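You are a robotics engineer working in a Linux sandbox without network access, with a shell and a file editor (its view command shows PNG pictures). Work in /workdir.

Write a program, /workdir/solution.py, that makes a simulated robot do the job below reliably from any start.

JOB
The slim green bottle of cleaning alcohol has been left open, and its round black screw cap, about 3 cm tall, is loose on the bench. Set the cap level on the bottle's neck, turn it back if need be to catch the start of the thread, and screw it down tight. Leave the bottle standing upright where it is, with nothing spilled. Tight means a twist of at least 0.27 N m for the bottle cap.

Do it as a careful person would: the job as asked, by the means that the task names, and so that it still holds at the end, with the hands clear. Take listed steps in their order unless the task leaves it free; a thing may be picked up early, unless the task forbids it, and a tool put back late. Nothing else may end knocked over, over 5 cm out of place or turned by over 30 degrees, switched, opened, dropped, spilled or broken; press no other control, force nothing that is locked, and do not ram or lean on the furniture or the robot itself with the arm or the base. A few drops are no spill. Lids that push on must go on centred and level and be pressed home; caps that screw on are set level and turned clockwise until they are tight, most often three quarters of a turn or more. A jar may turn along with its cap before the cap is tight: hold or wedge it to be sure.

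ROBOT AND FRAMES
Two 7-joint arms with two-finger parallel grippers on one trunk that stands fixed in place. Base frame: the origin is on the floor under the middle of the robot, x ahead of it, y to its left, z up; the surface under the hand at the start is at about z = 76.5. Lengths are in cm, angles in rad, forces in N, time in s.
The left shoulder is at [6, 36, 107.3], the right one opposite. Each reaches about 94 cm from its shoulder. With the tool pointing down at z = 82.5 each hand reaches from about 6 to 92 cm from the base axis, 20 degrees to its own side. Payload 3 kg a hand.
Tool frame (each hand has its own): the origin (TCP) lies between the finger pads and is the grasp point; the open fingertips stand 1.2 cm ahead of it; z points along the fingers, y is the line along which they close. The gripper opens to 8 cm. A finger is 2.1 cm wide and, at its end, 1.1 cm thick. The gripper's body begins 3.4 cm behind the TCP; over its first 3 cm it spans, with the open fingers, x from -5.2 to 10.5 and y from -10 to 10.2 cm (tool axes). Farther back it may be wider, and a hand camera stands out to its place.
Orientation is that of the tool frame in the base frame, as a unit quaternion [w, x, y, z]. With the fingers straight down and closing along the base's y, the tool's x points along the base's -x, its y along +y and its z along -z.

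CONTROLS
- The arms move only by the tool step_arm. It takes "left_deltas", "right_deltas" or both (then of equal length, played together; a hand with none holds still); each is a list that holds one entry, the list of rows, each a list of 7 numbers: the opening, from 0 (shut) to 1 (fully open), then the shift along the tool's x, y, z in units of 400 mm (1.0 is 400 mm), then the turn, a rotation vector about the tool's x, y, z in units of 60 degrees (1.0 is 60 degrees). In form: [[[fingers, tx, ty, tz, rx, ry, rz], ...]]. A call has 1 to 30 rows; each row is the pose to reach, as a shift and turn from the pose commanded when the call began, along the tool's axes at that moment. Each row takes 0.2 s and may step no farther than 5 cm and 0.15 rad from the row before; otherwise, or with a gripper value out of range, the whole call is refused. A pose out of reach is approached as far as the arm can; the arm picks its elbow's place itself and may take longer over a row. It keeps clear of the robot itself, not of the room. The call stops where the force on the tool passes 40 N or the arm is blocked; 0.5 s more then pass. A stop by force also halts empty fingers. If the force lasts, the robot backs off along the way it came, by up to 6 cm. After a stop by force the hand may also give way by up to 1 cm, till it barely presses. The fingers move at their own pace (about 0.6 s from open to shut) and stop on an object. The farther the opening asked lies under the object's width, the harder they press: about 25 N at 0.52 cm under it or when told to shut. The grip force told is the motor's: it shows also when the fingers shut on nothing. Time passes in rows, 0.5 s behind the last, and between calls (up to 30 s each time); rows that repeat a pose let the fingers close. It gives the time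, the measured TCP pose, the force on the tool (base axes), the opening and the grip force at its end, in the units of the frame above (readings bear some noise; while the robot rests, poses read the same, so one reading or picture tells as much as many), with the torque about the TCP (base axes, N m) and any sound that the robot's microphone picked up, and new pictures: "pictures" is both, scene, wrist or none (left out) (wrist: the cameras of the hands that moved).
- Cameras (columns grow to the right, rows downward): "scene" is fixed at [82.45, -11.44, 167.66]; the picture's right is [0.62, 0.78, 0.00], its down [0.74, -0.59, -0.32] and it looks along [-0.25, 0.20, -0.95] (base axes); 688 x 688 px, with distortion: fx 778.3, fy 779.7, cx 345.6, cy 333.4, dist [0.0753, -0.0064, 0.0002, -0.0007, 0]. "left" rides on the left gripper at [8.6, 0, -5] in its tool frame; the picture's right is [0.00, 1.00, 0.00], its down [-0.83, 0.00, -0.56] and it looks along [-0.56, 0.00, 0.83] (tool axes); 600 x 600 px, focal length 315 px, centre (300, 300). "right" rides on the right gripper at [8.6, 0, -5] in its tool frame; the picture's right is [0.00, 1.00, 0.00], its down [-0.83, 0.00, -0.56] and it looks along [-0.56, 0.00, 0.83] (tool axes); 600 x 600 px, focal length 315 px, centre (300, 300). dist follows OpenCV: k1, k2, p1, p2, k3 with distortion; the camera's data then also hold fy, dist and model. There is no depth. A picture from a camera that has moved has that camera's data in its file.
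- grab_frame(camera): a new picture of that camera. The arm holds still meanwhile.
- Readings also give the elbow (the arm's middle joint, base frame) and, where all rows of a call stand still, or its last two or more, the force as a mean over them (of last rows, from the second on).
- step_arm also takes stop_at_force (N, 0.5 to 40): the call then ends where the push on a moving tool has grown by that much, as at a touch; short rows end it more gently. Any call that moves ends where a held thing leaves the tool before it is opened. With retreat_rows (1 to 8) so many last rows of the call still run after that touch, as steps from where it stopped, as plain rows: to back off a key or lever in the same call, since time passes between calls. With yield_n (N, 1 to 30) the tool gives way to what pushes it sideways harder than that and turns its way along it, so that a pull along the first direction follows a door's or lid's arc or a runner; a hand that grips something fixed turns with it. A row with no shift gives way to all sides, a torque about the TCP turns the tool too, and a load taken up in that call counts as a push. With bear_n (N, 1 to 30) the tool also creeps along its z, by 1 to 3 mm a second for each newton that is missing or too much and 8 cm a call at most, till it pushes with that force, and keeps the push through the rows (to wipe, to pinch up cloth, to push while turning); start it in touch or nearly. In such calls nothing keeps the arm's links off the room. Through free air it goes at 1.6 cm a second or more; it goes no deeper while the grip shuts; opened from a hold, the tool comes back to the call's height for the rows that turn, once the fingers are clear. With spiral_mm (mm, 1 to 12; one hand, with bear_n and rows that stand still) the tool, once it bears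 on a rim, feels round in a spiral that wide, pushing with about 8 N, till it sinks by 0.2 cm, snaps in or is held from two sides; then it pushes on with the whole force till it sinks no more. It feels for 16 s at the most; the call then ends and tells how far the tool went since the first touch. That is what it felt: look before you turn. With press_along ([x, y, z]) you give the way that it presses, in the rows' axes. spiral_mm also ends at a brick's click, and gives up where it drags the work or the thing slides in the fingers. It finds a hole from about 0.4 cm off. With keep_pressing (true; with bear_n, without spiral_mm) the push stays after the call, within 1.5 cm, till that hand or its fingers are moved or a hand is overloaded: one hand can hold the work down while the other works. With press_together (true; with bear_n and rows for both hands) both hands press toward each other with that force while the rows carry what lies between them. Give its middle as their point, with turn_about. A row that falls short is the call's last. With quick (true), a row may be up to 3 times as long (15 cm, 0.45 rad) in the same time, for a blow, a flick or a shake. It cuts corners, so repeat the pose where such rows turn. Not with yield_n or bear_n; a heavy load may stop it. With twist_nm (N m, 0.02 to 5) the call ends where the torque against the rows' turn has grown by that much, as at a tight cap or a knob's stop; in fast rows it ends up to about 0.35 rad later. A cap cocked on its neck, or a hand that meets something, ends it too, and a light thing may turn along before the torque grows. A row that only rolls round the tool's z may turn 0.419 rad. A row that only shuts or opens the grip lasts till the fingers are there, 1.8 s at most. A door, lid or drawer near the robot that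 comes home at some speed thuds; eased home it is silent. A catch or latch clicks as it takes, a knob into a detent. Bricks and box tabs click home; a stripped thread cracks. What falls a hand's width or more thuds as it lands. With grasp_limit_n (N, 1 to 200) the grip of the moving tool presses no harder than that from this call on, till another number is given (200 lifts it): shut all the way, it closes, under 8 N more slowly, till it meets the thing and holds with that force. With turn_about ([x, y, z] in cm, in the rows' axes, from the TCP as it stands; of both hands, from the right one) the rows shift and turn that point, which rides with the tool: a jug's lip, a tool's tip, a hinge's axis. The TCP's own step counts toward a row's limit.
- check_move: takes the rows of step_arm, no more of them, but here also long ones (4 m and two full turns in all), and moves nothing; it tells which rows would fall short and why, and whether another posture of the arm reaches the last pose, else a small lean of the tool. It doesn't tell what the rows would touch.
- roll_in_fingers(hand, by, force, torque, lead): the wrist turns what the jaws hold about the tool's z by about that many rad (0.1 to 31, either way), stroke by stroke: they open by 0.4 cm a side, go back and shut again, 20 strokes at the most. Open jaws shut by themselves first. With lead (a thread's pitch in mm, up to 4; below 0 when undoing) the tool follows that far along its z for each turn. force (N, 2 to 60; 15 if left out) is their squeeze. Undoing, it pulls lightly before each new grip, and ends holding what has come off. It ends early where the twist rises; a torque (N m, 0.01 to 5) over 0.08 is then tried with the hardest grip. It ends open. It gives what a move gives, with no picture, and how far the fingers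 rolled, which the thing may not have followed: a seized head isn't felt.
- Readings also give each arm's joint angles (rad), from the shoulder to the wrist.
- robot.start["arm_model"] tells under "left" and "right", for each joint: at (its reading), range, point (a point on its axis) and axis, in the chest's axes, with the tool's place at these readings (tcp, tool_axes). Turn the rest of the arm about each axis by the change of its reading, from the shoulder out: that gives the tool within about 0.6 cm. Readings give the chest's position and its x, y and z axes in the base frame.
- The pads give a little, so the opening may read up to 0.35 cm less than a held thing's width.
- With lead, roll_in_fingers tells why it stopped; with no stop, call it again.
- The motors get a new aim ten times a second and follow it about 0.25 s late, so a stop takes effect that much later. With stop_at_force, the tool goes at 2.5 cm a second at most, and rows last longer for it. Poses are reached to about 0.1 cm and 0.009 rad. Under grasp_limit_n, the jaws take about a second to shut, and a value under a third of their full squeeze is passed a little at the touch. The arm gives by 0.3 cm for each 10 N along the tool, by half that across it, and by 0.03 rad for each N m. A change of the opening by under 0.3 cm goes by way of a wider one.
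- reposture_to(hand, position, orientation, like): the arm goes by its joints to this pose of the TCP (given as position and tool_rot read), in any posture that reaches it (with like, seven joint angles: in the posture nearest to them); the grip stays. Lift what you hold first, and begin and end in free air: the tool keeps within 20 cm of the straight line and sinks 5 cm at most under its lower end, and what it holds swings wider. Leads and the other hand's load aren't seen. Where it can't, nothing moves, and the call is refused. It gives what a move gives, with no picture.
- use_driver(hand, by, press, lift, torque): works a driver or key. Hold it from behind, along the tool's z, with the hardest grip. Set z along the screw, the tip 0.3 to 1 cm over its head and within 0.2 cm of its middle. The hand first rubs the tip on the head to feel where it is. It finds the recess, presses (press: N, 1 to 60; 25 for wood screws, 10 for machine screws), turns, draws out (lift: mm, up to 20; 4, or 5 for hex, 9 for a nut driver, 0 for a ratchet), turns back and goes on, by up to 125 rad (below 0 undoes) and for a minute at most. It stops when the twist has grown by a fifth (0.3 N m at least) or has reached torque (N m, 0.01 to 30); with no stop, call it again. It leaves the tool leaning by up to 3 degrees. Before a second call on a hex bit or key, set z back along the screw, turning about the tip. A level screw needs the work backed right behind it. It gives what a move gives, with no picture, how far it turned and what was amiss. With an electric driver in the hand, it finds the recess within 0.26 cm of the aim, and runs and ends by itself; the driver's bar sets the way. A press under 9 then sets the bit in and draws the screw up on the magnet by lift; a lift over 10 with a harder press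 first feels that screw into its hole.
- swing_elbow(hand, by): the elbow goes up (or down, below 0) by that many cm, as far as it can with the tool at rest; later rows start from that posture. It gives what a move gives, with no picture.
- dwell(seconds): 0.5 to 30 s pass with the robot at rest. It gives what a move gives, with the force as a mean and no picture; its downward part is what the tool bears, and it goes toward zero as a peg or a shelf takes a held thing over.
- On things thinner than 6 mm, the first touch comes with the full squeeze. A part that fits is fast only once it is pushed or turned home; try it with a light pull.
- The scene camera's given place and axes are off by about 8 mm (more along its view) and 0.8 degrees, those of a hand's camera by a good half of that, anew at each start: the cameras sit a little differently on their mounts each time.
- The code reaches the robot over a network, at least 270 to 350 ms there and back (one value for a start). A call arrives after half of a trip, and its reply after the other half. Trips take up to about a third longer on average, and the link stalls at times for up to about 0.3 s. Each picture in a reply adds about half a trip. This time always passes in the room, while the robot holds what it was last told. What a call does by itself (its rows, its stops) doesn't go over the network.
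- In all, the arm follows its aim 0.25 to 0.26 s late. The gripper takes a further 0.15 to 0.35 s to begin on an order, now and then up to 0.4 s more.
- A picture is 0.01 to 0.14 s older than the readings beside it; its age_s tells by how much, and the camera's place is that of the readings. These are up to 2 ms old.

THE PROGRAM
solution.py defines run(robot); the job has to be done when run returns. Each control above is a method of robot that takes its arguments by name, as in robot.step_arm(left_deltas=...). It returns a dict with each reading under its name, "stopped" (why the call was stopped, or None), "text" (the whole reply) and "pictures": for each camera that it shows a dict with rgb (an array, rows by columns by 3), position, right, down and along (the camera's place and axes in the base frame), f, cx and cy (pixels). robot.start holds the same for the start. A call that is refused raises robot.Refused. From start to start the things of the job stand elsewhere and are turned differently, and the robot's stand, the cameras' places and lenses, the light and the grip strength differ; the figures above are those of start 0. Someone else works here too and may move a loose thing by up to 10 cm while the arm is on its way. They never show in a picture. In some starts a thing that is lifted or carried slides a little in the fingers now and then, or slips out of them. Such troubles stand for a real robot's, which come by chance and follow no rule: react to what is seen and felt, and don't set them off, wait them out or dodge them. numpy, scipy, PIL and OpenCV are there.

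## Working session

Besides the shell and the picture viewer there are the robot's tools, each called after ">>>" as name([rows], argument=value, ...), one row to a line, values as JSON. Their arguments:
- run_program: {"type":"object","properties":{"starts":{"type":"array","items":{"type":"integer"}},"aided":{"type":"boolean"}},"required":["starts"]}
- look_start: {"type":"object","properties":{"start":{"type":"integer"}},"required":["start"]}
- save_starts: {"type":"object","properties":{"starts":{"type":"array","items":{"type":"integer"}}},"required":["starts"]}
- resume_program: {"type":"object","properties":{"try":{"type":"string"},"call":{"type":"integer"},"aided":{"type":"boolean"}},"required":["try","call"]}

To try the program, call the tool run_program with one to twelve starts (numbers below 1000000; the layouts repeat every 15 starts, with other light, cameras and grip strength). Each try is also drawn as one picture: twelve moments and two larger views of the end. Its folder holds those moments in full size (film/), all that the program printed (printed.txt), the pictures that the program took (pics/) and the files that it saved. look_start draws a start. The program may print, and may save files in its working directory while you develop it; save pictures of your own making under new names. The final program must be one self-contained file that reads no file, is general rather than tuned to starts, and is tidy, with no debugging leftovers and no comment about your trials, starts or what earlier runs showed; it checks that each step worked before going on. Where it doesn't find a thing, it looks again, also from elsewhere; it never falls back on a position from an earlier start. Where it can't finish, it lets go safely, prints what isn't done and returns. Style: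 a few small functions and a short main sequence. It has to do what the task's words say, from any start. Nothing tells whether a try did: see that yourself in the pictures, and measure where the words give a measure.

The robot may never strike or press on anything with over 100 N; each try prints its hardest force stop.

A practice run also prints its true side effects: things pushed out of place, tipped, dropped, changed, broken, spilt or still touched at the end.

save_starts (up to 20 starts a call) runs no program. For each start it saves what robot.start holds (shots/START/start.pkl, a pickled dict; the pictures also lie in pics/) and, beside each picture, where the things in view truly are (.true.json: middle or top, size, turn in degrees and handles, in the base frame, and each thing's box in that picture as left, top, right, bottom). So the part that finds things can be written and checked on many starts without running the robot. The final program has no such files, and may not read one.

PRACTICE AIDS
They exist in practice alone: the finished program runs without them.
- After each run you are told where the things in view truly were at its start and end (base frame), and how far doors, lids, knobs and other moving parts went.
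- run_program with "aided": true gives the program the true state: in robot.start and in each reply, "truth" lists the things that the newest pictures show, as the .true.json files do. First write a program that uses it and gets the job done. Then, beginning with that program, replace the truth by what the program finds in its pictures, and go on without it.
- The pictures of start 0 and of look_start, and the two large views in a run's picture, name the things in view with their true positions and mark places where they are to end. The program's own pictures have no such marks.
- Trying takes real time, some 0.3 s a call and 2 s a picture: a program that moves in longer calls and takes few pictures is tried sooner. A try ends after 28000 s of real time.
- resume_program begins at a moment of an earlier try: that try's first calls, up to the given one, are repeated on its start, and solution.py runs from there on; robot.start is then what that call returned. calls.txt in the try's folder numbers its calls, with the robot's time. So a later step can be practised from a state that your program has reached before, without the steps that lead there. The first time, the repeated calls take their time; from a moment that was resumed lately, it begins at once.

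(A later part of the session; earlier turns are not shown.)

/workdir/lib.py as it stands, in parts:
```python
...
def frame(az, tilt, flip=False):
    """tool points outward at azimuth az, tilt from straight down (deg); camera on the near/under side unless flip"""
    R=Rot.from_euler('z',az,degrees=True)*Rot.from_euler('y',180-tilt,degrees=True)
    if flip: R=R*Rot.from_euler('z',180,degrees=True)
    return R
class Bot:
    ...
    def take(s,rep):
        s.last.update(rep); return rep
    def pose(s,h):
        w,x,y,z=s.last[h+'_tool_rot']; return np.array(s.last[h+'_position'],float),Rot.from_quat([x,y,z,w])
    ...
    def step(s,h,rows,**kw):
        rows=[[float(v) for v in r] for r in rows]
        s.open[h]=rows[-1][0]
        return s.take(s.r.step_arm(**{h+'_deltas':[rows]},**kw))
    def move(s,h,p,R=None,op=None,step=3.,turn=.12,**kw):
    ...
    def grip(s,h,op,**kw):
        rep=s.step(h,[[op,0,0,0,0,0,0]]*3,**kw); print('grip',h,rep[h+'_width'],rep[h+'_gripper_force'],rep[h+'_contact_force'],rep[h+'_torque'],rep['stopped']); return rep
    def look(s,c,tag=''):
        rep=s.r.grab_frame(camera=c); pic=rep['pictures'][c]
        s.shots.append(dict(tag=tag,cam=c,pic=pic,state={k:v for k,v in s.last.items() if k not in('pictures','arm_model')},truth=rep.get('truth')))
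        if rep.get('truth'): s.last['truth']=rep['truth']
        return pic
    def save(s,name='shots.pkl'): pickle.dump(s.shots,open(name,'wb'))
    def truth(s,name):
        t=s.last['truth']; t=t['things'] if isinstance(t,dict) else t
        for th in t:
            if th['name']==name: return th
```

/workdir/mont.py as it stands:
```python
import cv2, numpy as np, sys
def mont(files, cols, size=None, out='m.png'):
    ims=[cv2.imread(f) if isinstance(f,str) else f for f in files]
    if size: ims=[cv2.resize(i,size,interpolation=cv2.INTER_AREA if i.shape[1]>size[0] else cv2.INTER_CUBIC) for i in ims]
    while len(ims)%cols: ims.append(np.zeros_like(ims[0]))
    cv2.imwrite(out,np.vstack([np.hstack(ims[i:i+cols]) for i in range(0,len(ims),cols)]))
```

```bash
cd /workdir; ls runs/002_start1 runs/002_start1/*/; head -c 3500 runs/002_start1/printed.txt; python3 -c "
from mont import *
import pickle,glob
S=pickle.load(open(glob.glob('runs/002_start1/**/shots.pkl',recursive=True)[0],'rb'))
print([(s['tag'],s['cam']) for s in S])
mont([s['pic']['rgb'][...,::-1] for s in S[1:]],4,(500,500),'v/a.png')"
```

```text
runs/002_start1:
calls.txt
film
film.png
pics
printed.txt
shots.pkl
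solution.py

runs/002_start1/film/:
00_0s.png
01_3s.png
02_3s.png
03_10s.png
04_15s.png
05_19s.png
06_19s.png
07_24s.png
08_30s.png
09_31s.png
10_31s.png
11_31s.png

runs/002_start1/pics/:
000_left.json
000_left.png
000_right.json
000_right.png
000_scene.json
000_scene.png
002_left.json
002_left.png
003_scene.json
003_scene.png
005_left.json
005_left.png
007_left.json
007_left.png
010_left.json
010_left.png
012_left.json
012_left.png
019_right.json
019_right.png
020_scene.json
020_scene.png
022_right.json
022_right.png
024_right.json
024_right.png
025_scene.json
025_scene.png
029_left.json
029_left.png
030_scene.json
030_scene.png
['alcohol bottle', 'bottle cap', 'tweezer leaf', 'tweezers', 'red test probe', 'thread seal tape spool', 'red probe lead', 'bridge rectifier', 'amber screwdriver', 'driver chip', 'desoldering pump', 'faulty led board', 'pump release button', 'faulty led bulb', 'pump plunger', 'black probe lead']
[57.  25.  76.5] [71.6 -1.8 84. ]
move left to [57. 25. 88.] err [ 0.08 -0.02  0.16] rot 0.003 F [-1.2, -0.9, 0.2] T [0.03, 0.01, -0.02] w 7.98 stop None J [0.072, 0.234, 0.138, 2.321, -0.058, 0.592, 0.253]
dict_keys(['stopped', 'text', 'taken', 'truth', 'pictures']) taken
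move left to [57. 25. 81.] err [ 0.    0.14 -0.01] rot 0.000 F [-0.6, -0.5, 0.3] T [-0.01, 0.0, -0.02] w 7.98 stop None J [0.089, 0.403, 0.108, 2.311, -0.101, 0.431, 0.283]
{'name': 'bottle cap', 'centre': [57.0, 25.0, 76.5], 'size': [2.5, 2.5, 3.0], 'yaw': -90.0, 'tilt': 0, 'foot_top_z': [75.0, 78.0]}
move left to [57.  25.  77.2] err [-0.03 -0.05 -0.12] rot 0.002 F [0.2, -0.3, 0.3] T [0.01, -0.01, -0.01] w 7.98 stop None J [0.11, 0.504, 0.089, 2.288, -0.122, 0.354, 0.3]
grip left 2.4 43.3 [0.6, -1.0, 0.0] [0.04, -0.05, -0.02] None
t: 9.6
left_position: [56.97, 24.95, 77.1]
left_tool_rot: [0.0, 0.0, 1.0, 0.0]
left_contact_force: [0.6, -1.0, 0.0]
left_mean force: [0.04, 0.07, -0.03]
left_torque: [0.04, -0.05, -0.02]
left_width: 2.4
left_gripper_force: 43.3
left_joint angles: [0.11, 0.504, 0.087, 2.288, -0.122, 0.354, 0.302]
left_elbow: [28.21, 32.69, 130.97]
right_position: [64.83, -13.21, 115.23]
right_tool_rot: [0.0, 0.0, 1.0, 0.0]
right_contact_force: [0.6, 0.7, 0.5]
right_mean force: [-0.1, 0.04, 0.07]
right_torque: [0.02, -0.04, 0.01]
right_width: 7.97
right_gripper_force: 0.1
right_joint angles: [0.281, 0.223, 0.099, 1.571, -0.023, 1.349, 0.384]
right_elbow: [20.24, -30.87, 136.47]
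left joints allow a turn about the tool's z of: [4.538, -2.618]
chest position: [-0.0, 0.0, 107.32]
chest axes: [[1.0, 0.0, 0.0], [0.0, 1.0, 0.0], [0.0, 0.0, 1.0]]
move left to [ 57.  25. 100.] err [ 0.    0.06 -0.11] rot 0.002 F [0.0, -0.2, -0.8] T [0.02, 0.05, -0.01] w 2.4 stop None J [0.066, 0.01, 0.145, 2.255, -0.002, 0.878, 0.213]
{'name': 'bottle cap', 'centre': [57.0, 25.1, 99.3], 'size': [2.5, 2.5, 3.0], 'yaw': -90.0, 'tilt': 0, 'foot_top_z': [97.8, 100.8]}
move right to [ 55 -15 108] err [-0.03  0.09 -0.04] rot 0.002 F [0.2, 0.2, 0.3] T [-0.01, 0.07, -0.01] w 7.97 stop None J [0.288, -0.051, 0.117, 2.107, 0.007, 1.084, 0.403]
right hand would fall short: row 18, 19, 20 (row 18: joint 5 at its end (1 is at the shoulder); short by 0.9 cm and 0.192 rad; another posture of the arm reaches the last pose)
every row is in reach
every row is in reach
move right to [59.6 -5.8 98. ] err [-0.02 -0.03  0.15] rot 0.004 F [1.0, 0.3, 0.2] T [-0.01, 0.01, 0.0] w 7.97 stop None J [0.38, 0.175, 0.096, 2.286, -0.452, 0.182, 0.548]
move right to [61.6 -5.4 95. ] err [-0.01 -0.07 -0.07] rot 0.008 F [0.1, -0.2, 0.1] T [-0.01, -0.01, 0.0] w 7.97 stop None J [0.283, 0.401, 0.237, 1.859, -0.113, 0.897, 0.229]
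move right to [69.6 -2.8 97. ] err [-0.05  0.11  0.12] rot 0.007 F [-0.5, 0.3, -0.2] T [0.01, 0.0, 0.0] w 7.97 stop None J [0.319, 0.63, 0.216, 1.429, -0.147, 1.094, 0.208]
move right to [ 55 -25 108] err [ 0.09  0.09 -0.3 ] rot 0.009 F [0.2, 0.3, -0.3] T [0.0, 0.01, -0.05] w 7.97 stop None J [0.106, -0.14, 0.11, 2.215, 0.024, 1.061, 0.202]
move left to [71.6 -1.8 98. ] err [-0.01 -0.1   0.14] rot 0.003 F [0.5, 0.4, -0.5] T [-0.06, -0.02, 0.02] w 2.4 stop None J [0.36, 0.792, 0.26, 1.138, -0.195, 1.232, [('cap10', 'left'), ('cap3', 'left'), ('capopen', 'left'), ('capheld', 'left'), ('capup', 'left'), ('a', 'right'), ('', 'scene'), ('b', 'right'), ('c', 'right'), ('', 'scene'), ('over', 'left'), ('', 'scene')]
```

View /workdir/v/a.png

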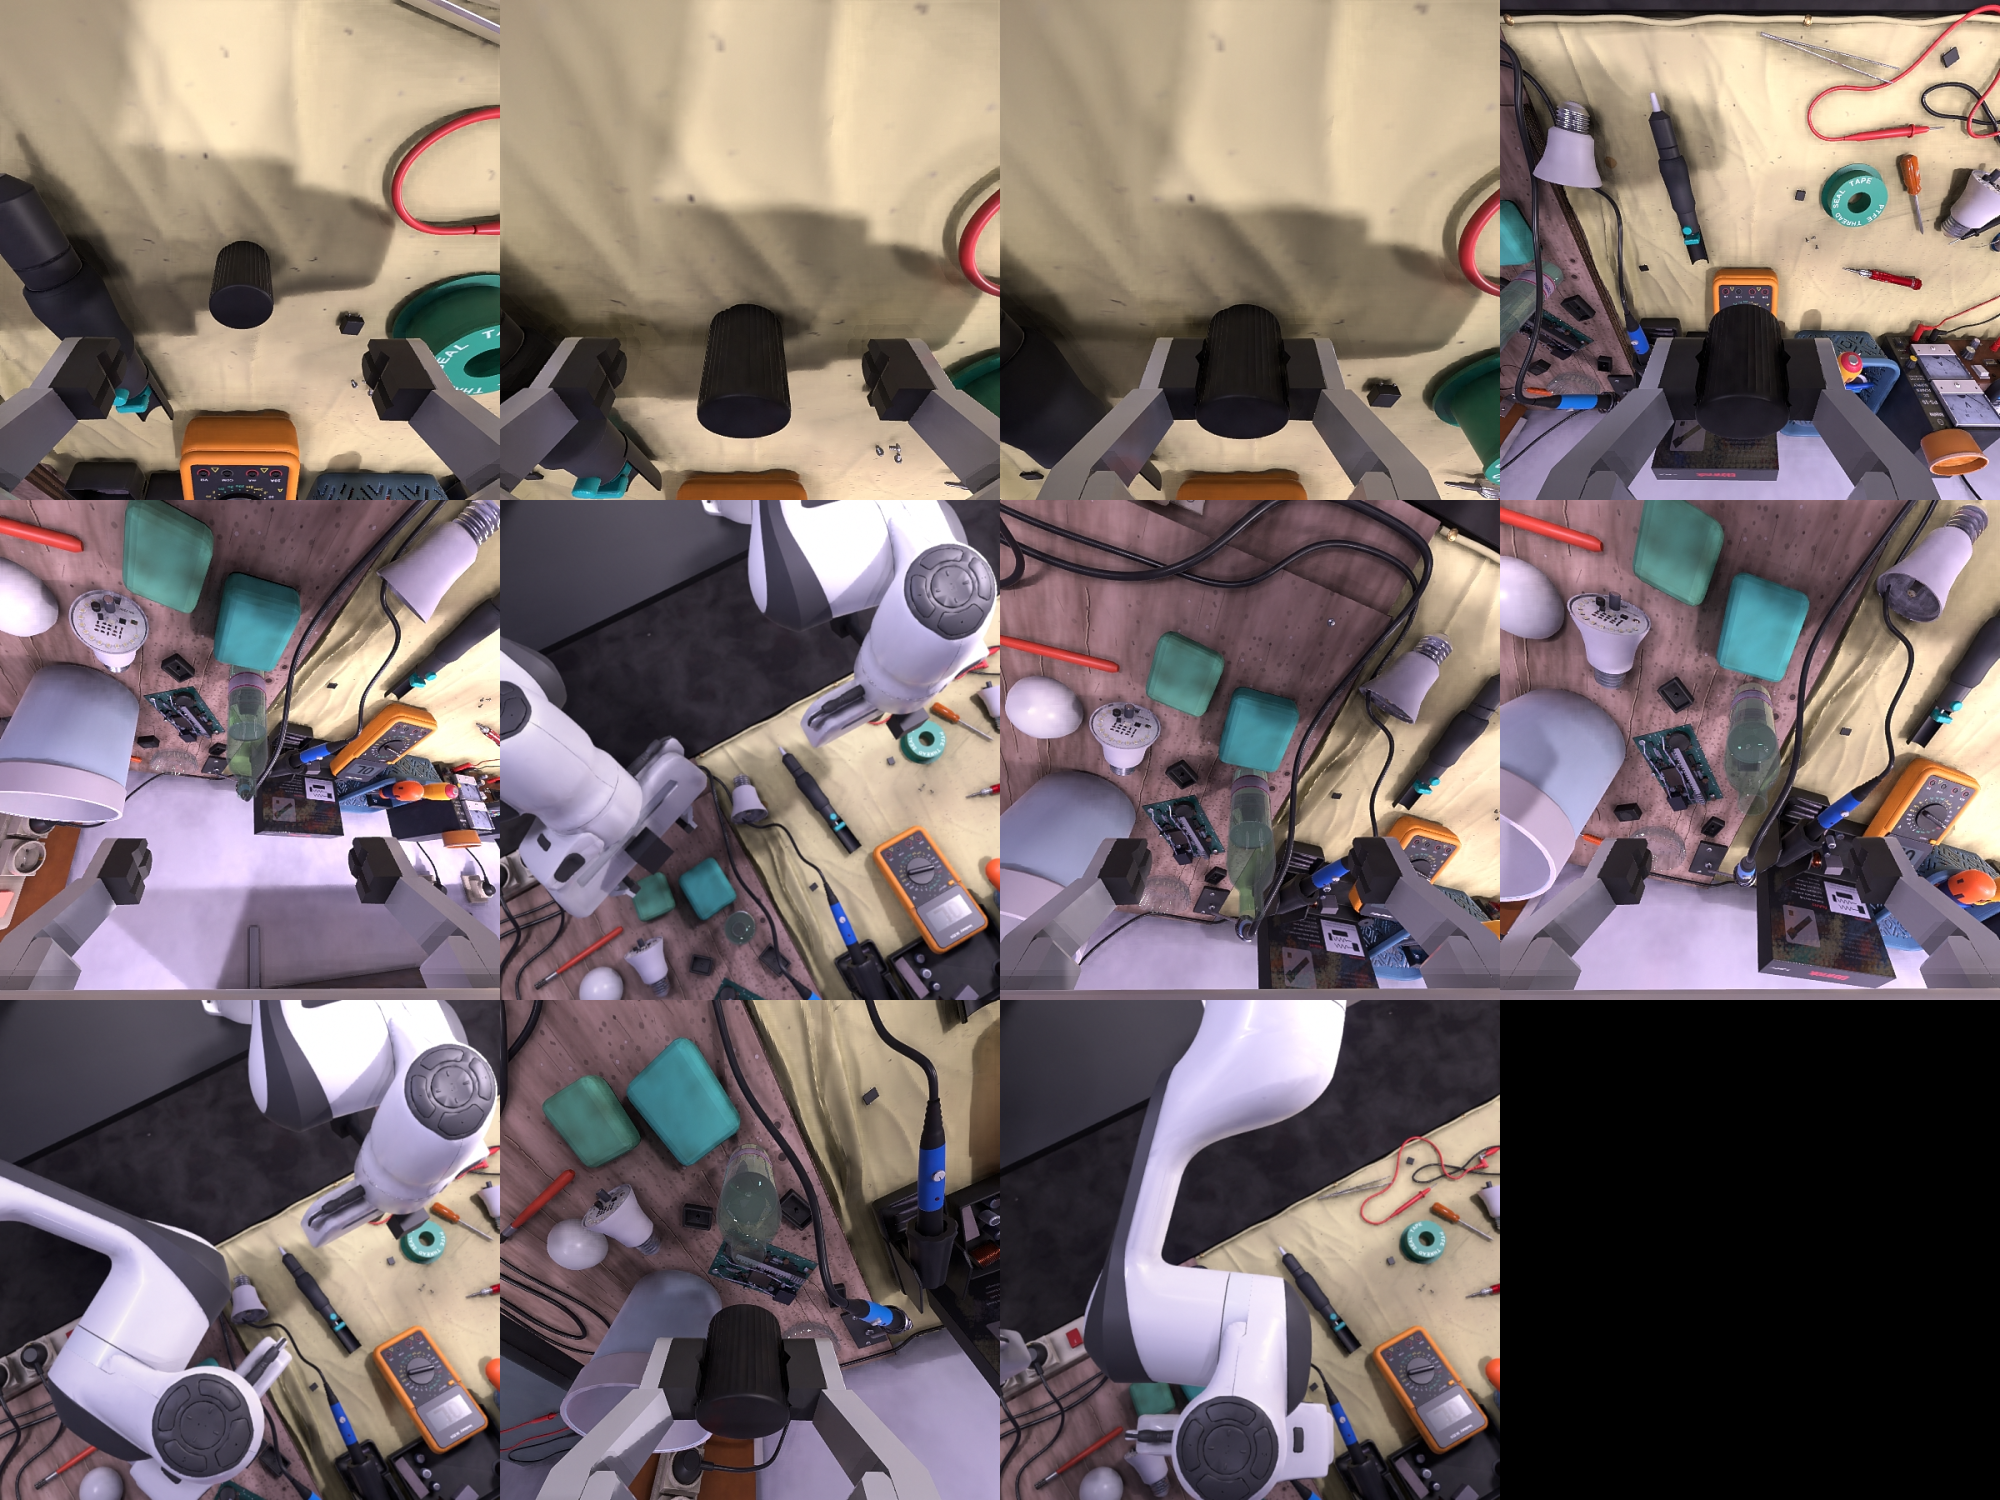

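```bash
cd /workdir; tail -5 runs/002_start1/calls.txt; cat > solution.py <<'E'
import sys; sys.path.insert(0,'/workdir')
from lib import *
def st(b,tag,rep):
    b.look('right',tag); c=b.truth('bottle cap'); o=b.truth('alcohol bottle')
    h='left'
    print(tag,'P',rep[h+'_position'],'yaw %.1f'%b.pose(h)[1].as_euler('xyz',degrees=True)[2],'F',rep.get(h+'_mean force',rep[h+'_contact_force']),'T',rep[h+'_torque'],'w',rep[h+'_width'],rep['stopped'],'| cap',c and (c['centre'],c['yaw'],c['tilt']),'bot',o and (o['centre'],o['yaw'],o['tilt']))
    extra=[l for l in rep['text'].split('\n') if not l.startswith(('left_','right_','chest','t:','left joints','right joints'))]
    if extra: print('   ',extra)
def run(robot):
    b=Bot(robot); b.take(robot.dwell(seconds=.5)); b.open['left']=0
    bot=np.array([71.6,-1.8,84])
    b.move('left',[bot[0]-5,bot[1]+12,104],frame(-30,0))
    b.move('right',[bot[0]-14,bot[1]-12,98],frame(40,45))
    b.move('right',[bot[0]-6,bot[1]-5,92],frame(40,45)); b.look('right','side')
    b.move('right',[bot[0]-13,bot[1]-11,90],frame(40,45)); b.look('right','side2')
    b.move('left',[bot[0],bot[1],98],frame(-30,0))
    rep=b.move('left',[bot[0],bot[1],94.6],frame(-30,0)); st(b,'above',rep)
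    rep=b.move('left',[bot[0],bot[1],94.6],frame(-30,0)); st(b,'above',rep)
    rep=b.move('left',[bot[0],bot[1],90.5],frame(-30,0),step=.2,stop_at_force=3); st(b,'touch',rep)
    rep=b.step('left',[[0,0,0,0,0,0,0]]*10,bear_n=5); st(b,'bear',rep)
    for i in range(2):
        rep=b.step('left',[[0,0,0,0,0,0,-.1*k] for k in range(1,11)]+[[0,0,0,0,0,0,-1]]*2,bear_n=5); st(b,'back',rep)
    for i in range(5):
        rep=b.step('left',[[0,0,0,0,0,0,.1*k] for k in range(1,11)]+[[0,0,0,0,0,0,1]]*2,bear_n=10,twist_nm=.35); st(b,'fwd',rep)
    b.save()
E
```

```text
23 24.2 s grab_frame
24 27.2 s step_arm
25 30.2 s step_arm
26 30.6 s grab_frame
27 31.1 s grab_frame
```

>>> resume_program(try="runs/002_start1", call=27, aided=true)

```text
start 1: the program ran to its end; ended at 80 s after 30 calls; force stops 0; side effects: alcohol is still touched; alcohol/cap is still touched; picture: runs/003_start1/film.png
truly, at the start (base frame, cm): alcohol bottle middle [71.6, -1.8, 84.0], turned 178.0 degrees; bottle cap middle [57.0, 25.0, 76.5], turned -90.0 degrees; tweezer leaf middle [48.2, 30.9, 75.4], turned to -0.0 degrees (shut 0.0, open 4.0); tweezers middle [47.9, 32.2, 75.5], turned 76.0 degrees; red test probe middle [54.4, 39.6, 75.5], turned 97.0 degrees; thread seal tape spool middle [61.1, 37.0, 76.3], turned -90.0 degrees; red probe lead middle [50.5, 41.2, 75.3]; bridge rectifier middle [61.2, 31.0, 75.2], turned -98.0 degrees; amber screwdriver middle [61.4, 44.3, 75.7], turned -151.0 degrees; driver chip middle [48.3, 43.0, 75.1], turned -50.0 degrees; desoldering pump middle [60.7, 17.5, 76.3], turned -173.0 degrees; faulty led board middle [58.7, 51.2, 77.8], turned -104.0 degrees; pump release button middle [64.6, 17.9, 77.5], slid to -0.0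 (shut 0.0, open 0.3); faulty led bulb middle [62.5, 50.2, 76.9], turned -104.0 degrees; pump plunger middle [66.3, 18.1, 76.6], slid to 3.8 (shut 0.0, open 4.0); black probe lead middle [54.7, 51.9, 75.4]
truly, at the end (base frame, cm): alcohol bottle middle [70.9, -2.0, 84.2], turned 136.0 degrees; bottle cap middle [71.5, -1.6, 92.3], turned 60.0 degrees; worn green sponge middle [61.8, -11.2, 78.0]; spare led board middle [67.0, -15.1, 79.3], turned -93.0 degrees; spring stand iron cord middle [62.1, -19.8, 78.0]; teal sponge middle [64.7, -3.6, 78.3]; short stand iron cord middle [63.1, -21.3, 77.1]; short stand iron heat wheel middle [77.4, 10.8, 83.3], turned to 162.0 degrees (shut 0.0, open 270.0); spare led bulb middle [70.9, -15.3, 78.4], turned -93.0 degrees; broken charger shell middle [78.0, 0.2, 77.1], turned -70.0 degrees; flux brush middle [64.1, -23.9, 77.0], turned -85.0 degrees; broken plug shell middle [73.5, -9.3, 77.0], turned -40.0 degrees; spring stand soldering iron middle [89.2, 3.8, 84.7], turned -163.0 degrees; spare bulb diffuser middle [69.5, -23.0, 78.3], turned -90.0 degrees; short stand soldering iron middle [82.7, 10.3, 81.5], turned 175.0 degrees; scrap circuit board middle [83.4, -6.8, 77.2], turned -145.0 degrees
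truly, parts that move: tweezer leaf turns from 0 (shut) to 4 (open) degrees: -0 at the start, -0 to -0 on the way, -0 at the end; pump release button slides from 0 (shut) to 3 (open) mm: -0 at the start, -0 to -0 on the way, -0 at the end; pump plunger slides from 0 (shut) to 40 (open) mm: 38 at the start, 38 to 38 on the way, 38 at the end; multimeter dial turns from 0 (shut) to 345 (open) degrees: 345 at the start, 345 to 345 on the way, 345 at the end; short stand iron heat wheel turns from 0 (shut) to 270 (open) degrees: 162 at the start, 162 to 162 on the way, 162 at the end; multimeter power button slides from 0 (shut) to 2 (open) mm: -0 at the start, -0 to -0 on the way, -0 at the end; iron strip switch turns from -12 (shut) to 12 (open) degrees: -12 at the start, -12 to -12 on the way, -12 at the end

move left to [71.6 -1.8 94.6] err [-0.03  0.   -0.1 ] rot 0.002 F [0.5, -0.3, -0.7] T [-0.01, -0.03, 0.01] w 2.42 stop None J [0.36, 0.82, 0.25, 1.182, -0.199, 1.164, 0.089]
above P [71.57, -1.8, 94.5] yaw 150.0 F [0.5, -0.3, -0.7] T [-0.01, -0.03, 0.01] w 2.42 None | cap ([71.6, -1.8, 94.0], -120.0, 0) bot ([71.6, -1.8, 84.0], 178.0, 0)
move left to [71.6 -1.8 90.5] err [-0.14  0.16  3.09] rot 0.002 F [-0.8, -0.8, -0.7] T [0.03, -0.01, 0.0] w 2.42 stop stopped in row 8 (left hand): the force on the tool changed by as much as was asked; the commanded pose now lies on the row's line, as far along as the tool got J [0.358, 0.82, 0.248, 1.203, -0.199, 1.141, 0.091]
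touch P [71.46, -1.64, 93.59] yaw 150.0 F [-0.8, -0.8, -0.7] T [0.03, -0.01, 0.0] w 2.42 stopped in row 8 (left hand): the force on the tool changed by as much as was asked; the commanded pose now lies on the row's line, as far along as the tool got | cap ([71.5, -1.7, 93.0], -120.0, 0) bot ([71.6, -1.8, 84.0], 178.0, 0)
    ["stopped in row 8 (left hand): the force on the tool changed by as much as was asked; the commanded pose now lies on the row's line, as far along as the tool got"]
bear P [71.51, -1.62, 93.58] yaw 150.0 F [-0.42, 0.06, 4.42] T [-0.04, 0.03, -0.01] w 2.42 None | cap ([71.6, -1.6, 93.0], -120.0, 0) bot ([71.6, -1.8, 84.0], 178.0, 0)
back P [71.57, -1.61, 93.64] yaw -150.0 F [-0.4, -0.65, 4.71] T [-0.06, -0.03, 0.03] w 2.42 None | cap ([71.6, -1.6, 93.0], -60.0, 0) bot ([72.0, -1.8, 84.1], -174.0, 2)
back P [71.64, -1.6, 93.71] yaw -90.2 F [0.01, -0.27, 4.58] T [-0.02, -0.01, 0.03] w 2.42 None | cap ([71.6, -1.6, 93.1], 0.0, 0) bot ([72.2, -1.4, 84.1], -168.0, 5)
fwd P [71.61, -1.62, 93.68] yaw -149.6 F [-0.76, 0.44, 9.7] T [0.05, -0.08, 0.03] w 2.42 None | cap ([71.6, -1.6, 93.1], -60.0, 1) bot ([72.3, -1.4, 84.1], 160.0, 5)
fwd P [71.65, -1.56, 93.74] yaw 150.1 F [-0.49, 0.03, 9.83] T [-0.04, -0.09, 0.02] w 2.42 None | cap ([71.7, -1.6, 93.1], -120.0, 1) bot ([72.6, -1.8, 84.2], 147.0, 8)
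fwd P [71.61, -1.62, 93.76] yaw 90.0 F [-0.2, 0.24, 10.13] T [-0.12, -0.04, 0.02] w 2.42 None | cap ([71.6, -1.7, 93.2], -180.0, 1) bot ([72.2, -2.2, 84.2], 143.0, 10)
fwd P [71.54, -1.73, 92.85] yaw 30.0 F [0.28, -0.27, 5.13] T [-0.08, 0.0, 0.01] w 2.42 None | cap ([71.5, -1.7, 92.3], 120.0, 1) bot ([71.6, -2.4, 84.2], 139.0, 13)
fwd P [71.5, -1.68, 92.86] yaw -29.7 F [-0.76, -0.22, 10.18] T [-0.1, 0.2, 0.0] w 2.42 None | cap ([71.5, -1.6, 92.3], 60.0, 0) bot ([70.9, -2.0, 84.2], 136.0, 14)
```

```bash
cd /workdir; python3 -c "
from mont import *
import pickle,glob
S=pickle.load(open('runs/003_start1/shots.pkl','rb'))
print([(s['tag'],s['cam']) for s in S])
ims=[S[0]['pic']['rgb'][...,::-1],S[1]['pic']['rgb'][...,::-1]]
for k in (3,5,11): ims.append(S[k]['pic']['rgb'][280:480,200:400,::-1])
ims.append(S[0]['pic']['rgb'][300:500,200:400,::-1])
mont(ims,3,(600,600),'v/a.png')"
```

```text
[('side', 'right'), ('side2', 'right'), ('above', 'right'), ('above', 'right'), ('touch', 'right'), ('bear', 'right'), ('back', 'right'), ('back', 'right'), ('fwd', 'right'), ('fwd', 'right'), ('fwd', 'right'), ('fwd', 'right'), ('fwd', 'right')]
```

View /workdir/v/a.png

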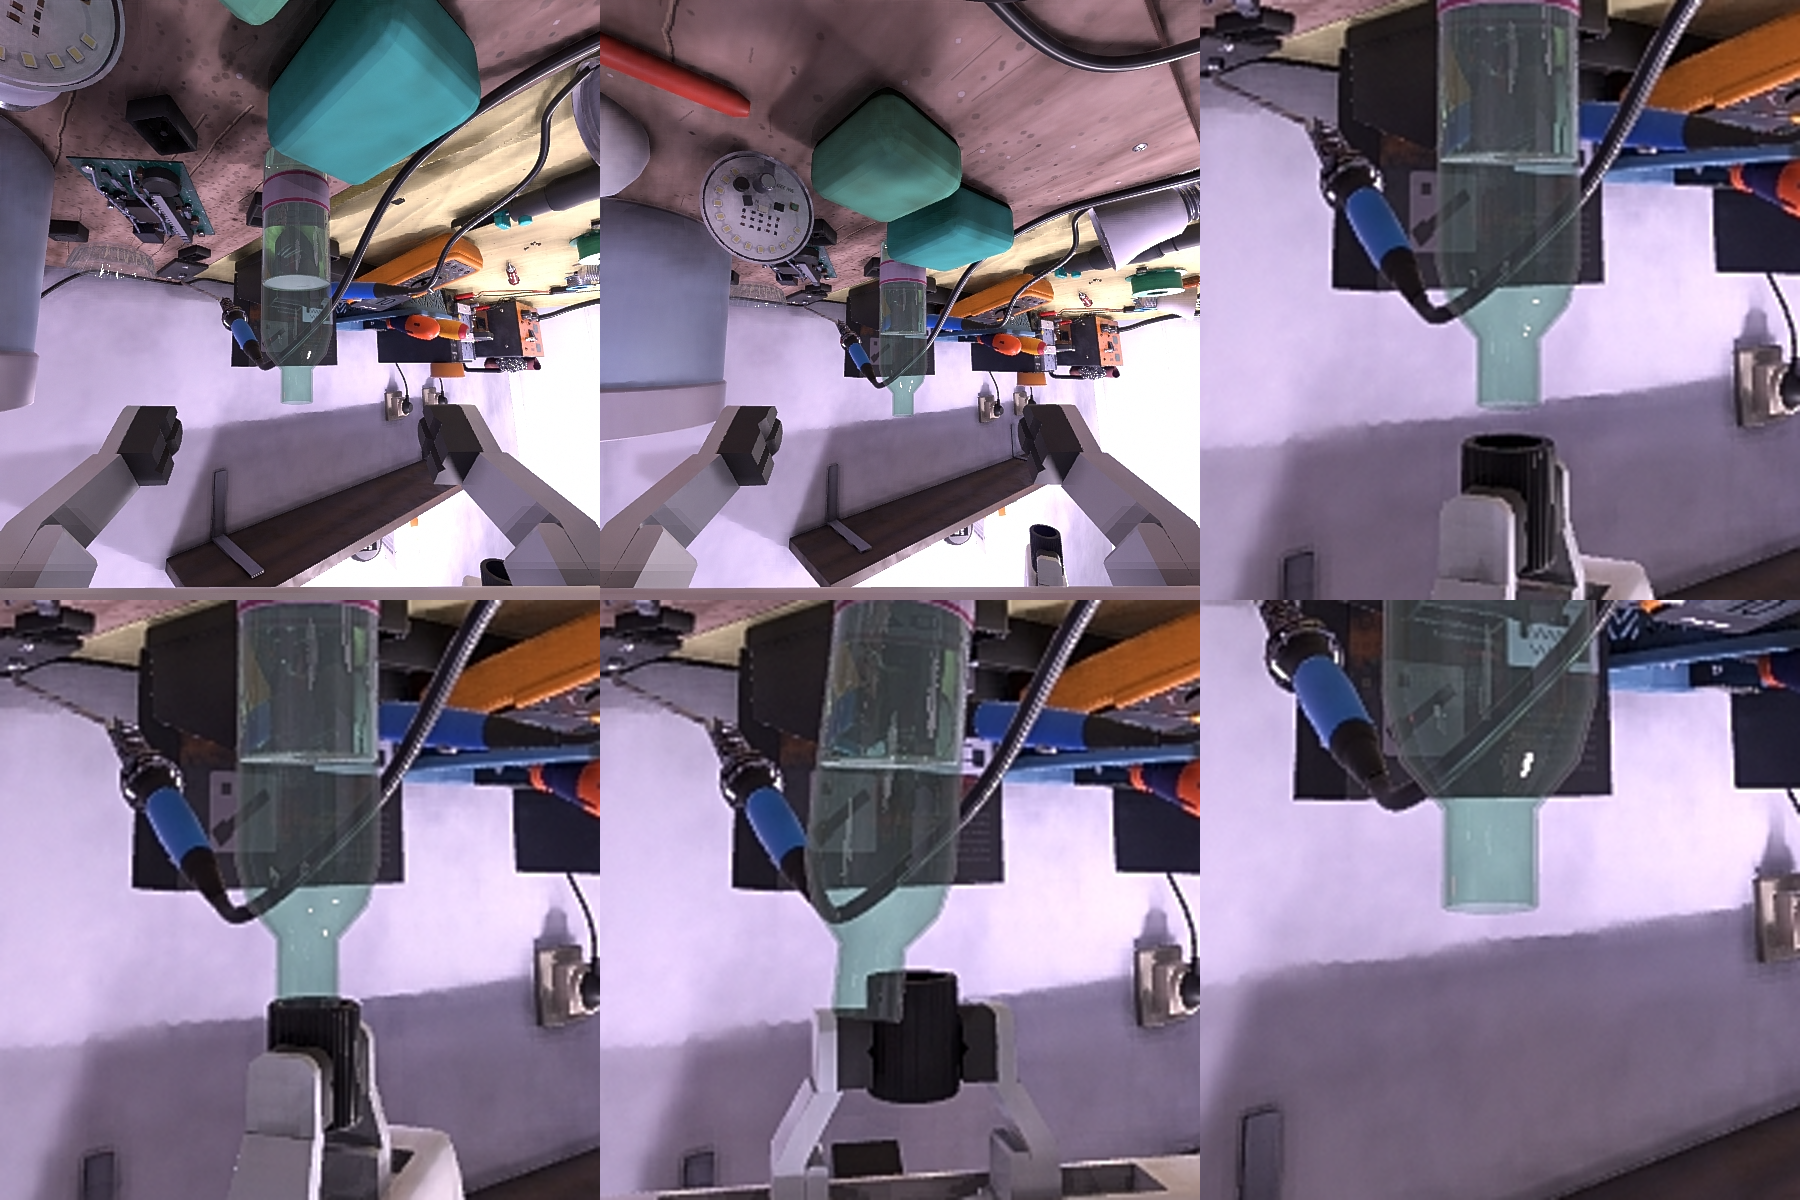

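```bash
cd /workdir; cat > solution.py <<'E'
import sys; sys.path.insert(0,'/workdir')
from lib import *
def st(b,tag,rep,pic=True):
    c=o=None
    if pic: b.look('right',tag); c=b.truth('bottle cap'); o=b.truth('alcohol bottle')
    h='left'
    print(tag,'P',rep[h+'_position'],'yaw %.1f'%b.pose(h)[1].as_euler('xyz',degrees=True)[2],'F',rep.get(h+'_mean force',rep[h+'_contact_force']),'T',rep[h+'_torque'],'w',rep[h+'_width'],(rep['stopped'] or '')[:90],'| cap',c and (c['centre'],c['yaw'],c['tilt']),'bot',o and (o['centre'],o['yaw'],o['tilt']))
    extra=[l for l in rep['text'].split('\n') if not l.startswith(('left_','right_','chest','t:','left joints','right joints','stopped'))]
    if extra: print('   ',extra)
def run(robot):
    b=Bot(robot); b.take(robot.dwell(seconds=.5)); b.open['left']=0
    bot=np.array([71.6,-1.8,84])
    b.move('left',[bot[0]-5,bot[1]+12,104],frame(-30,0))
    b.move('right',[bot[0]-14,bot[1]-12,98],frame(40,45))
    b.move('right',[bot[0]-13,bot[1]-11,97],frame(40,56))
    b.move('left',[bot[0],bot[1],98],frame(-50,0)); b.look('right','hand front')
    b.move('left',[bot[0],bot[1],98],frame(40,0)); b.look('right','hand side')
    b.move('left',[bot[0],bot[1],98],frame(-30,0))
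    b.move('right',[bot[0]-11,bot[1]-9,91],frame(40,45))
    for z in (95,94.2,94.2,94.2,93.9,93.9,93.7,93.7,93.4,93.1,92.8):
        rep=b.move('left',[bot[0],bot[1],z],frame(-30,0)); st(b,'z',rep,z<93.8)
    rep=b.step('left',[[0,0,0,0,0,0,0]]*10,bear_n=5); st(b,'bear',rep)
    b.save()
E
```

```text
(no output)
```

>>> resume_program(try="runs/002_start1", call=27, aided=true)

```text
start 1: the program ran to its end; ended at 69 s after 28 calls; force stops 0; side effects: alcohol/cap is still touched; picture: runs/004_start1/film.png
truly, at the start (base frame, cm): alcohol bottle middle [71.6, -1.8, 84.0], turned 178.0 degrees; bottle cap middle [57.0, 25.0, 76.5], turned -90.0 degrees; tweezer leaf middle [48.2, 30.9, 75.4], turned to -0.0 degrees (shut 0.0, open 4.0); tweezers middle [47.9, 32.2, 75.5], turned 76.0 degrees; red test probe middle [54.4, 39.6, 75.5], turned 97.0 degrees; thread seal tape spool middle [61.1, 37.0, 76.3], turned -90.0 degrees; red probe lead middle [50.5, 41.2, 75.3]; bridge rectifier middle [61.2, 31.0, 75.2], turned -98.0 degrees; amber screwdriver middle [61.4, 44.3, 75.7], turned -151.0 degrees; driver chip middle [48.3, 43.0, 75.1], turned -50.0 degrees; desoldering pump middle [60.7, 17.5, 76.3], turned -173.0 degrees; faulty led board middle [58.7, 51.2, 77.8], turned -104.0 degrees; pump release button middle [64.6, 17.9, 77.5], slid to -0.0 (shut 0.0, open 0.3); faulty led bulb middle [62.5, 50.2, 76.9], turned -104.0 degrees; pump plunger middle [66.3, 18.1, 76.6], slid to 3.8 (shut 0.0, open 4.0); black probe lead middle [54.7, 51.9, 75.4]
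truly, at the end (base frame, cm): alcohol bottle middle [71.7, -1.8, 84.0], turned 178.0 degrees; bottle cap middle [71.7, -1.8, 91.7], turned -120.0 degrees; worn green sponge middle [61.8, -11.2, 78.0]; spring stand iron heat wheel middle [84.8, 2.5, 87.8], turned to 162.0 degrees (shut 0.0, open 270.0); spare led board middle [67.0, -15.1, 79.3], turned -93.0 degrees; teal sponge middle [64.7, -3.6, 78.3]; spring stand iron cord middle [62.1, -19.8, 78.0]; short stand iron heat wheel middle [77.4, 10.8, 83.3], turned to 162.0 degrees (shut 0.0, open 270.0); broken charger shell middle [78.0, 0.2, 77.1], turned -70.0 degrees; spare led bulb middle [70.9, -15.3, 78.4], turned -93.0 degrees; broken plug shell middle [73.5, -9.3, 77.0], turned -40.0 degrees; short stand iron cord middle [63.1, -21.3, 77.1]; spring stand soldering iron middle [89.2, 3.8, 84.7], turned -163.0 degrees; short stand soldering iron middle [82.7, 10.3, 81.5], turned 175.0 degrees; flux brush middle [64.1, -23.9, 77.0], turned -85.0 degrees; spare bulb diffuser middle [69.5, -23.0, 78.3], turned -90.0 degrees
truly, parts that move: tweezer leaf turns from 0 (shut) to 4 (open) degrees: -0 at the start, -0 to -0 on the way, -0 at the end; pump release button slides from 0 (shut) to 3 (open) mm: -0 at the start, -0 to -0 on the way, -0 at the end; pump plunger slides from 0 (shut) to 40 (open) mm: 38 at the start, 38 to 38 on the way, 38 at the end; spring stand iron heat wheel turns from 0 (shut) to 270 (open) degrees: 162 at the start, 162 to 162 on the way, 162 at the end; short stand iron heat wheel turns from 0 (shut) to 270 (open) degrees: 162 at the start, 162 to 162 on the way, 162 at the end; multimeter dial turns from 0 (shut) to 345 (open) degrees: 345 at the start, 345 to 345 on the way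, 345 at the end; iron strip switch turns from -12 (shut) to 12 (open) degrees: -12 at the start, -12 to -12 on the way, -12 at the end
 [71.53, -1.72, 94.16] yaw 150.1 F [-0.6, 1.2, 0.8] T [0.02, -0.02, 0.0] w 2.42  | cap None bot None
move left to [71.6 -1.8 93.9] err [-0.02 -0.05 -0.06] rot 0.006 F [-0.4, -0.7, -0.8] T [0.01, -0.02, 0.02] w 2.42 stop None J [0.253, 0.855, 0.421, 1.185, -0.339, 1.168, 0.145]
z P [71.58, -1.85, 93.84] yaw 149.7 F [-0.4, -0.7, -0.8] T [0.01, -0.02, 0.02] w 2.42  | cap None bot None
move left to [71.6 -1.8 93.9] err [0.03 0.07 0.02] rot 0.005 F [0.9, -0.1, 0.4] T [-0.02, -0.03, -0.03] w 2.42 stop None J [0.253, 0.853, 0.419, 1.185, -0.337, 1.169, 0.152]
z P [71.63, -1.73, 93.92] yaw 150.2 F [0.9, -0.1, 0.4] T [-0.02, -0.03, -0.03] w 2.42  | cap None bot None
move left to [71.6 -1.8 93.7] err [ 0.11 -0.04  0.01] rot 0.008 F [-0.9, -0.1, 0.1] T [-0.05, 0.0, 0.02] w 2.42 stop None J [0.262, 0.866, 0.414, 1.166, -0.342, 1.182, 0.147]
z P [71.71, -1.84, 93.71] yaw 149.8 F [-0.9, -0.1, 0.1] T [-0.05, 0.0, 0.02] w 2.42  | cap ([71.7, -1.9, 93.1], -120.0, 0) bot ([71.6, -1.8, 84.0], 178.0, 0)
move left to [71.6 -1.8 93.7] err [-0.06  0.    0.04] rot 0.007 F [-0.5, -0.8, -0.5] T [-0.02, -0.01, 0.0] w 2.42 stop None J [0.25, 0.852, 0.421, 1.192, -0.335, 1.159, 0.147]
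z P [71.54, -1.8, 93.74] yaw 149.8 F [-0.5, -0.8, -0.5] T [-0.02, -0.01, 0.0] w 2.42  | cap ([71.6, -1.8, 93.1], -120.0, 0) bot ([71.6, -1.8, 84.0], 178.0, 0)
move left to [71.6 -1.8 93.4] err [ 0.01 -0.03 -0.02] rot 0.009 F [0.7, 0.2, -0.4] T [-0.03, -0.02, -0.04] w 2.42 stop None J [0.262, 0.864, 0.412, 1.175, -0.342, 1.173, 0.157]
z P [71.61, -1.83, 93.38] yaw 150.3 F [0.7, 0.2, -0.4] T [-0.03, -0.02, -0.04] w 2.42  | cap ([71.6, -1.8, 92.8], -120.0, 0) bot ([71.6, -1.8, 84.0], 178.0, 0)
move left to [71.6 -1.8 93.1] err [-0.01  0.   -0.07] rot 0.006 F [-0.4, -0.3, 0.0] T [-0.02, -0.03, 0.01] w 2.42 stop None J [0.253, 0.86, 0.415, 1.194, -0.339, 1.15, 0.147]
z P [71.59, -1.8, 93.03] yaw 149.7 F [-0.4, -0.3, 0.0] T [-0.02, -0.03, 0.01] w 2.42  | cap ([71.6, -1.8, 92.4], -120.0, 0) bot ([71.6, -1.8, 84.0], 178.0, 0)
move left to [71.6 -1.8 92.8] err [-0.01 -0.01  0.07] rot 0.007 F [-0.2, 1.5, 0.1] T [-0.04, 0.01, 0.01] w 2.42 stop None J [0.258, 0.862, 0.41, 1.194, -0.344, 1.148, 0.159]
z P [71.59, -1.81, 92.87] yaw 150.2 F [-0.2, 1.5, 0.1] T [-0.04, 0.01, 0.01] w 2.42  | cap ([71.6, -1.8, 92.3], -120.0, 0) bot ([71.6, -1.8, 84.0], 178.0, 0)
bear P [71.65, -1.81, 92.23] yaw 150.2 F [-0.14, 0.58, 3.24] T [0.01, 0.09, 0.01] w 2.42  | cap ([71.7, -1.8, 91.7], -120.0, 0) bot ([71.7, -1.8, 84.0], 178.0, 0)
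```

```bash
cd /workdir; grep '^z ' runs/004_start1/printed.txt | cut -c1-50 | head -4; python3 -c "
from mont import *
import pickle,glob
S=pickle.load(open('runs/004_start1/shots.pkl','rb'))
ims=[S[0]['pic']['rgb'][::-1,::-1,::-1],S[1]['pic']['rgb'][::-1,::-1,::-1],S[-1]['pic']['rgb'][::-1,::-1,::-1]]
mont(ims,3,(600,600),'v/a.png')"; cat runs/004_start1/calls.txt | tail -2
```

```text
z P [71.56, -1.88, 95.0] yaw 150.1 F [0.5, -0.3, 0
z P [71.62, -1.8, 94.25] yaw 150.1 F [0.6, -0.7, 0
z P [71.65, -1.77, 94.24] yaw 150.1 F [0.4, -0.7, 
z P [71.53, -1.72, 94.16] yaw 150.1 F [-0.6, 1.2, 
54 68.2 s step_arm
55 68.5 s grab_frame
```

View /workdir/v/a.png

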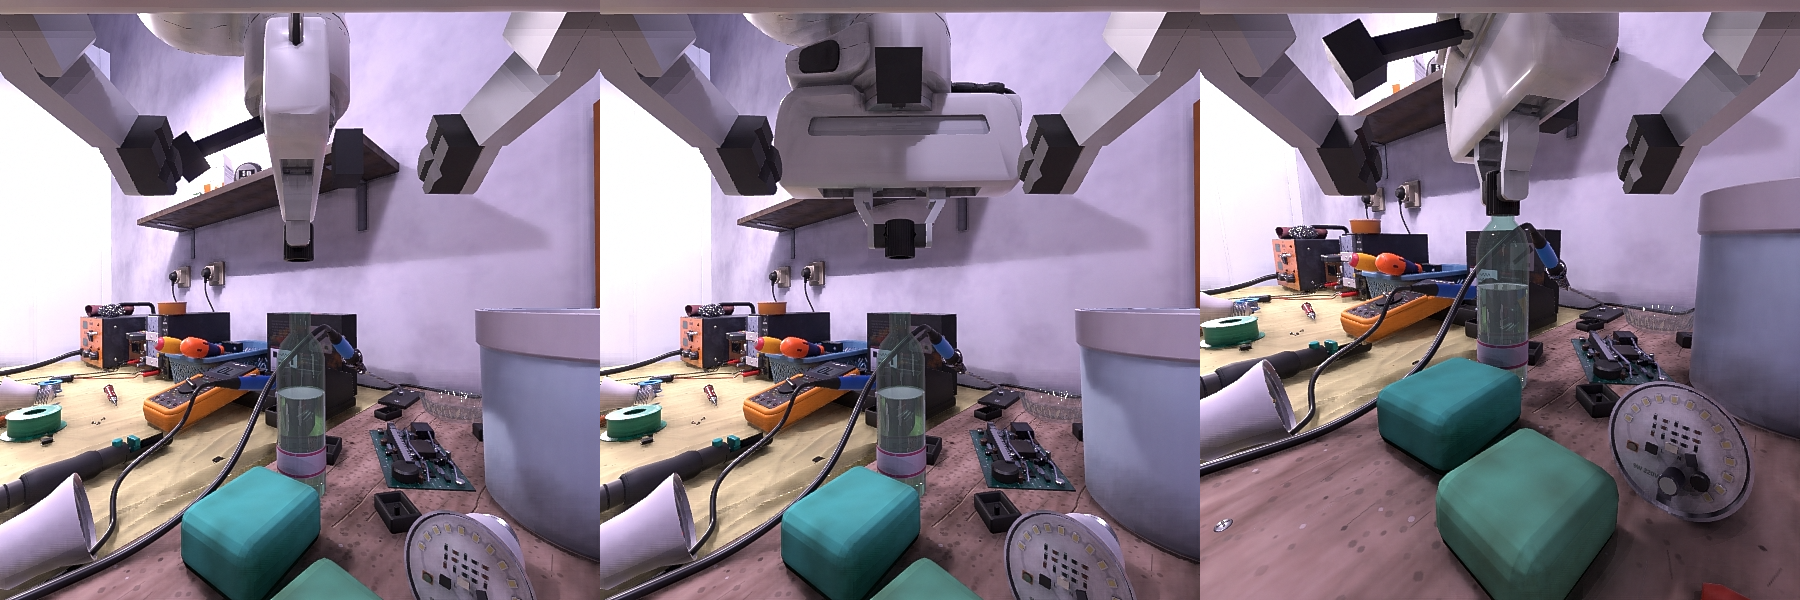

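```bash
cd /workdir; python3 - <<'E'
s=open('solution.py').read()
i=s.index('def run')
open('head.py','w').write(s[:i])
open('solution.py','w').write(s[:i]+'''def run(robot):
    b=Bot(robot); b.take(robot.dwell(seconds=.5)); b.open['left']=0
    rep=b.step('left',[[0,0,0,0,0,0,0]]*10,bear_n=5); st(b,'bear',rep)
    for i in range(2):
        rep=b.step('left',[[0,0,0,0,0,0,-.1*k] for k in range(1,11)]+[[0,0,0,0,0,0,-1]]*2,bear_n=5); st(b,'back',rep)
    for i in range(6):
        rep=b.step('left',[[0,0,0,0,0,0,.1*k] for k in range(1,11)]+[[0,0,0,0,0,0,1]]*2,bear_n=20,twist_nm=.35); st(b,'fwd',rep)
    for j in range(2):
        b.grip('left',.45)
        for i in range(2): b.step('left',[[.45,0,0,0,0,0,-.25*k] for k in range(1,9)])
        st(b,'open',b.grip('left',0))
        for i in range(4):
            rep=b.step('left',[[0,0,0,0,0,0,.1*k] for k in range(1,11)]+[[0,0,0,0,0,0,1]]*2,bear_n=20+10*j,twist_nm=.35); st(b,'fwd',rep)
    b.save()
''')
E
```

```text
(no output)
```

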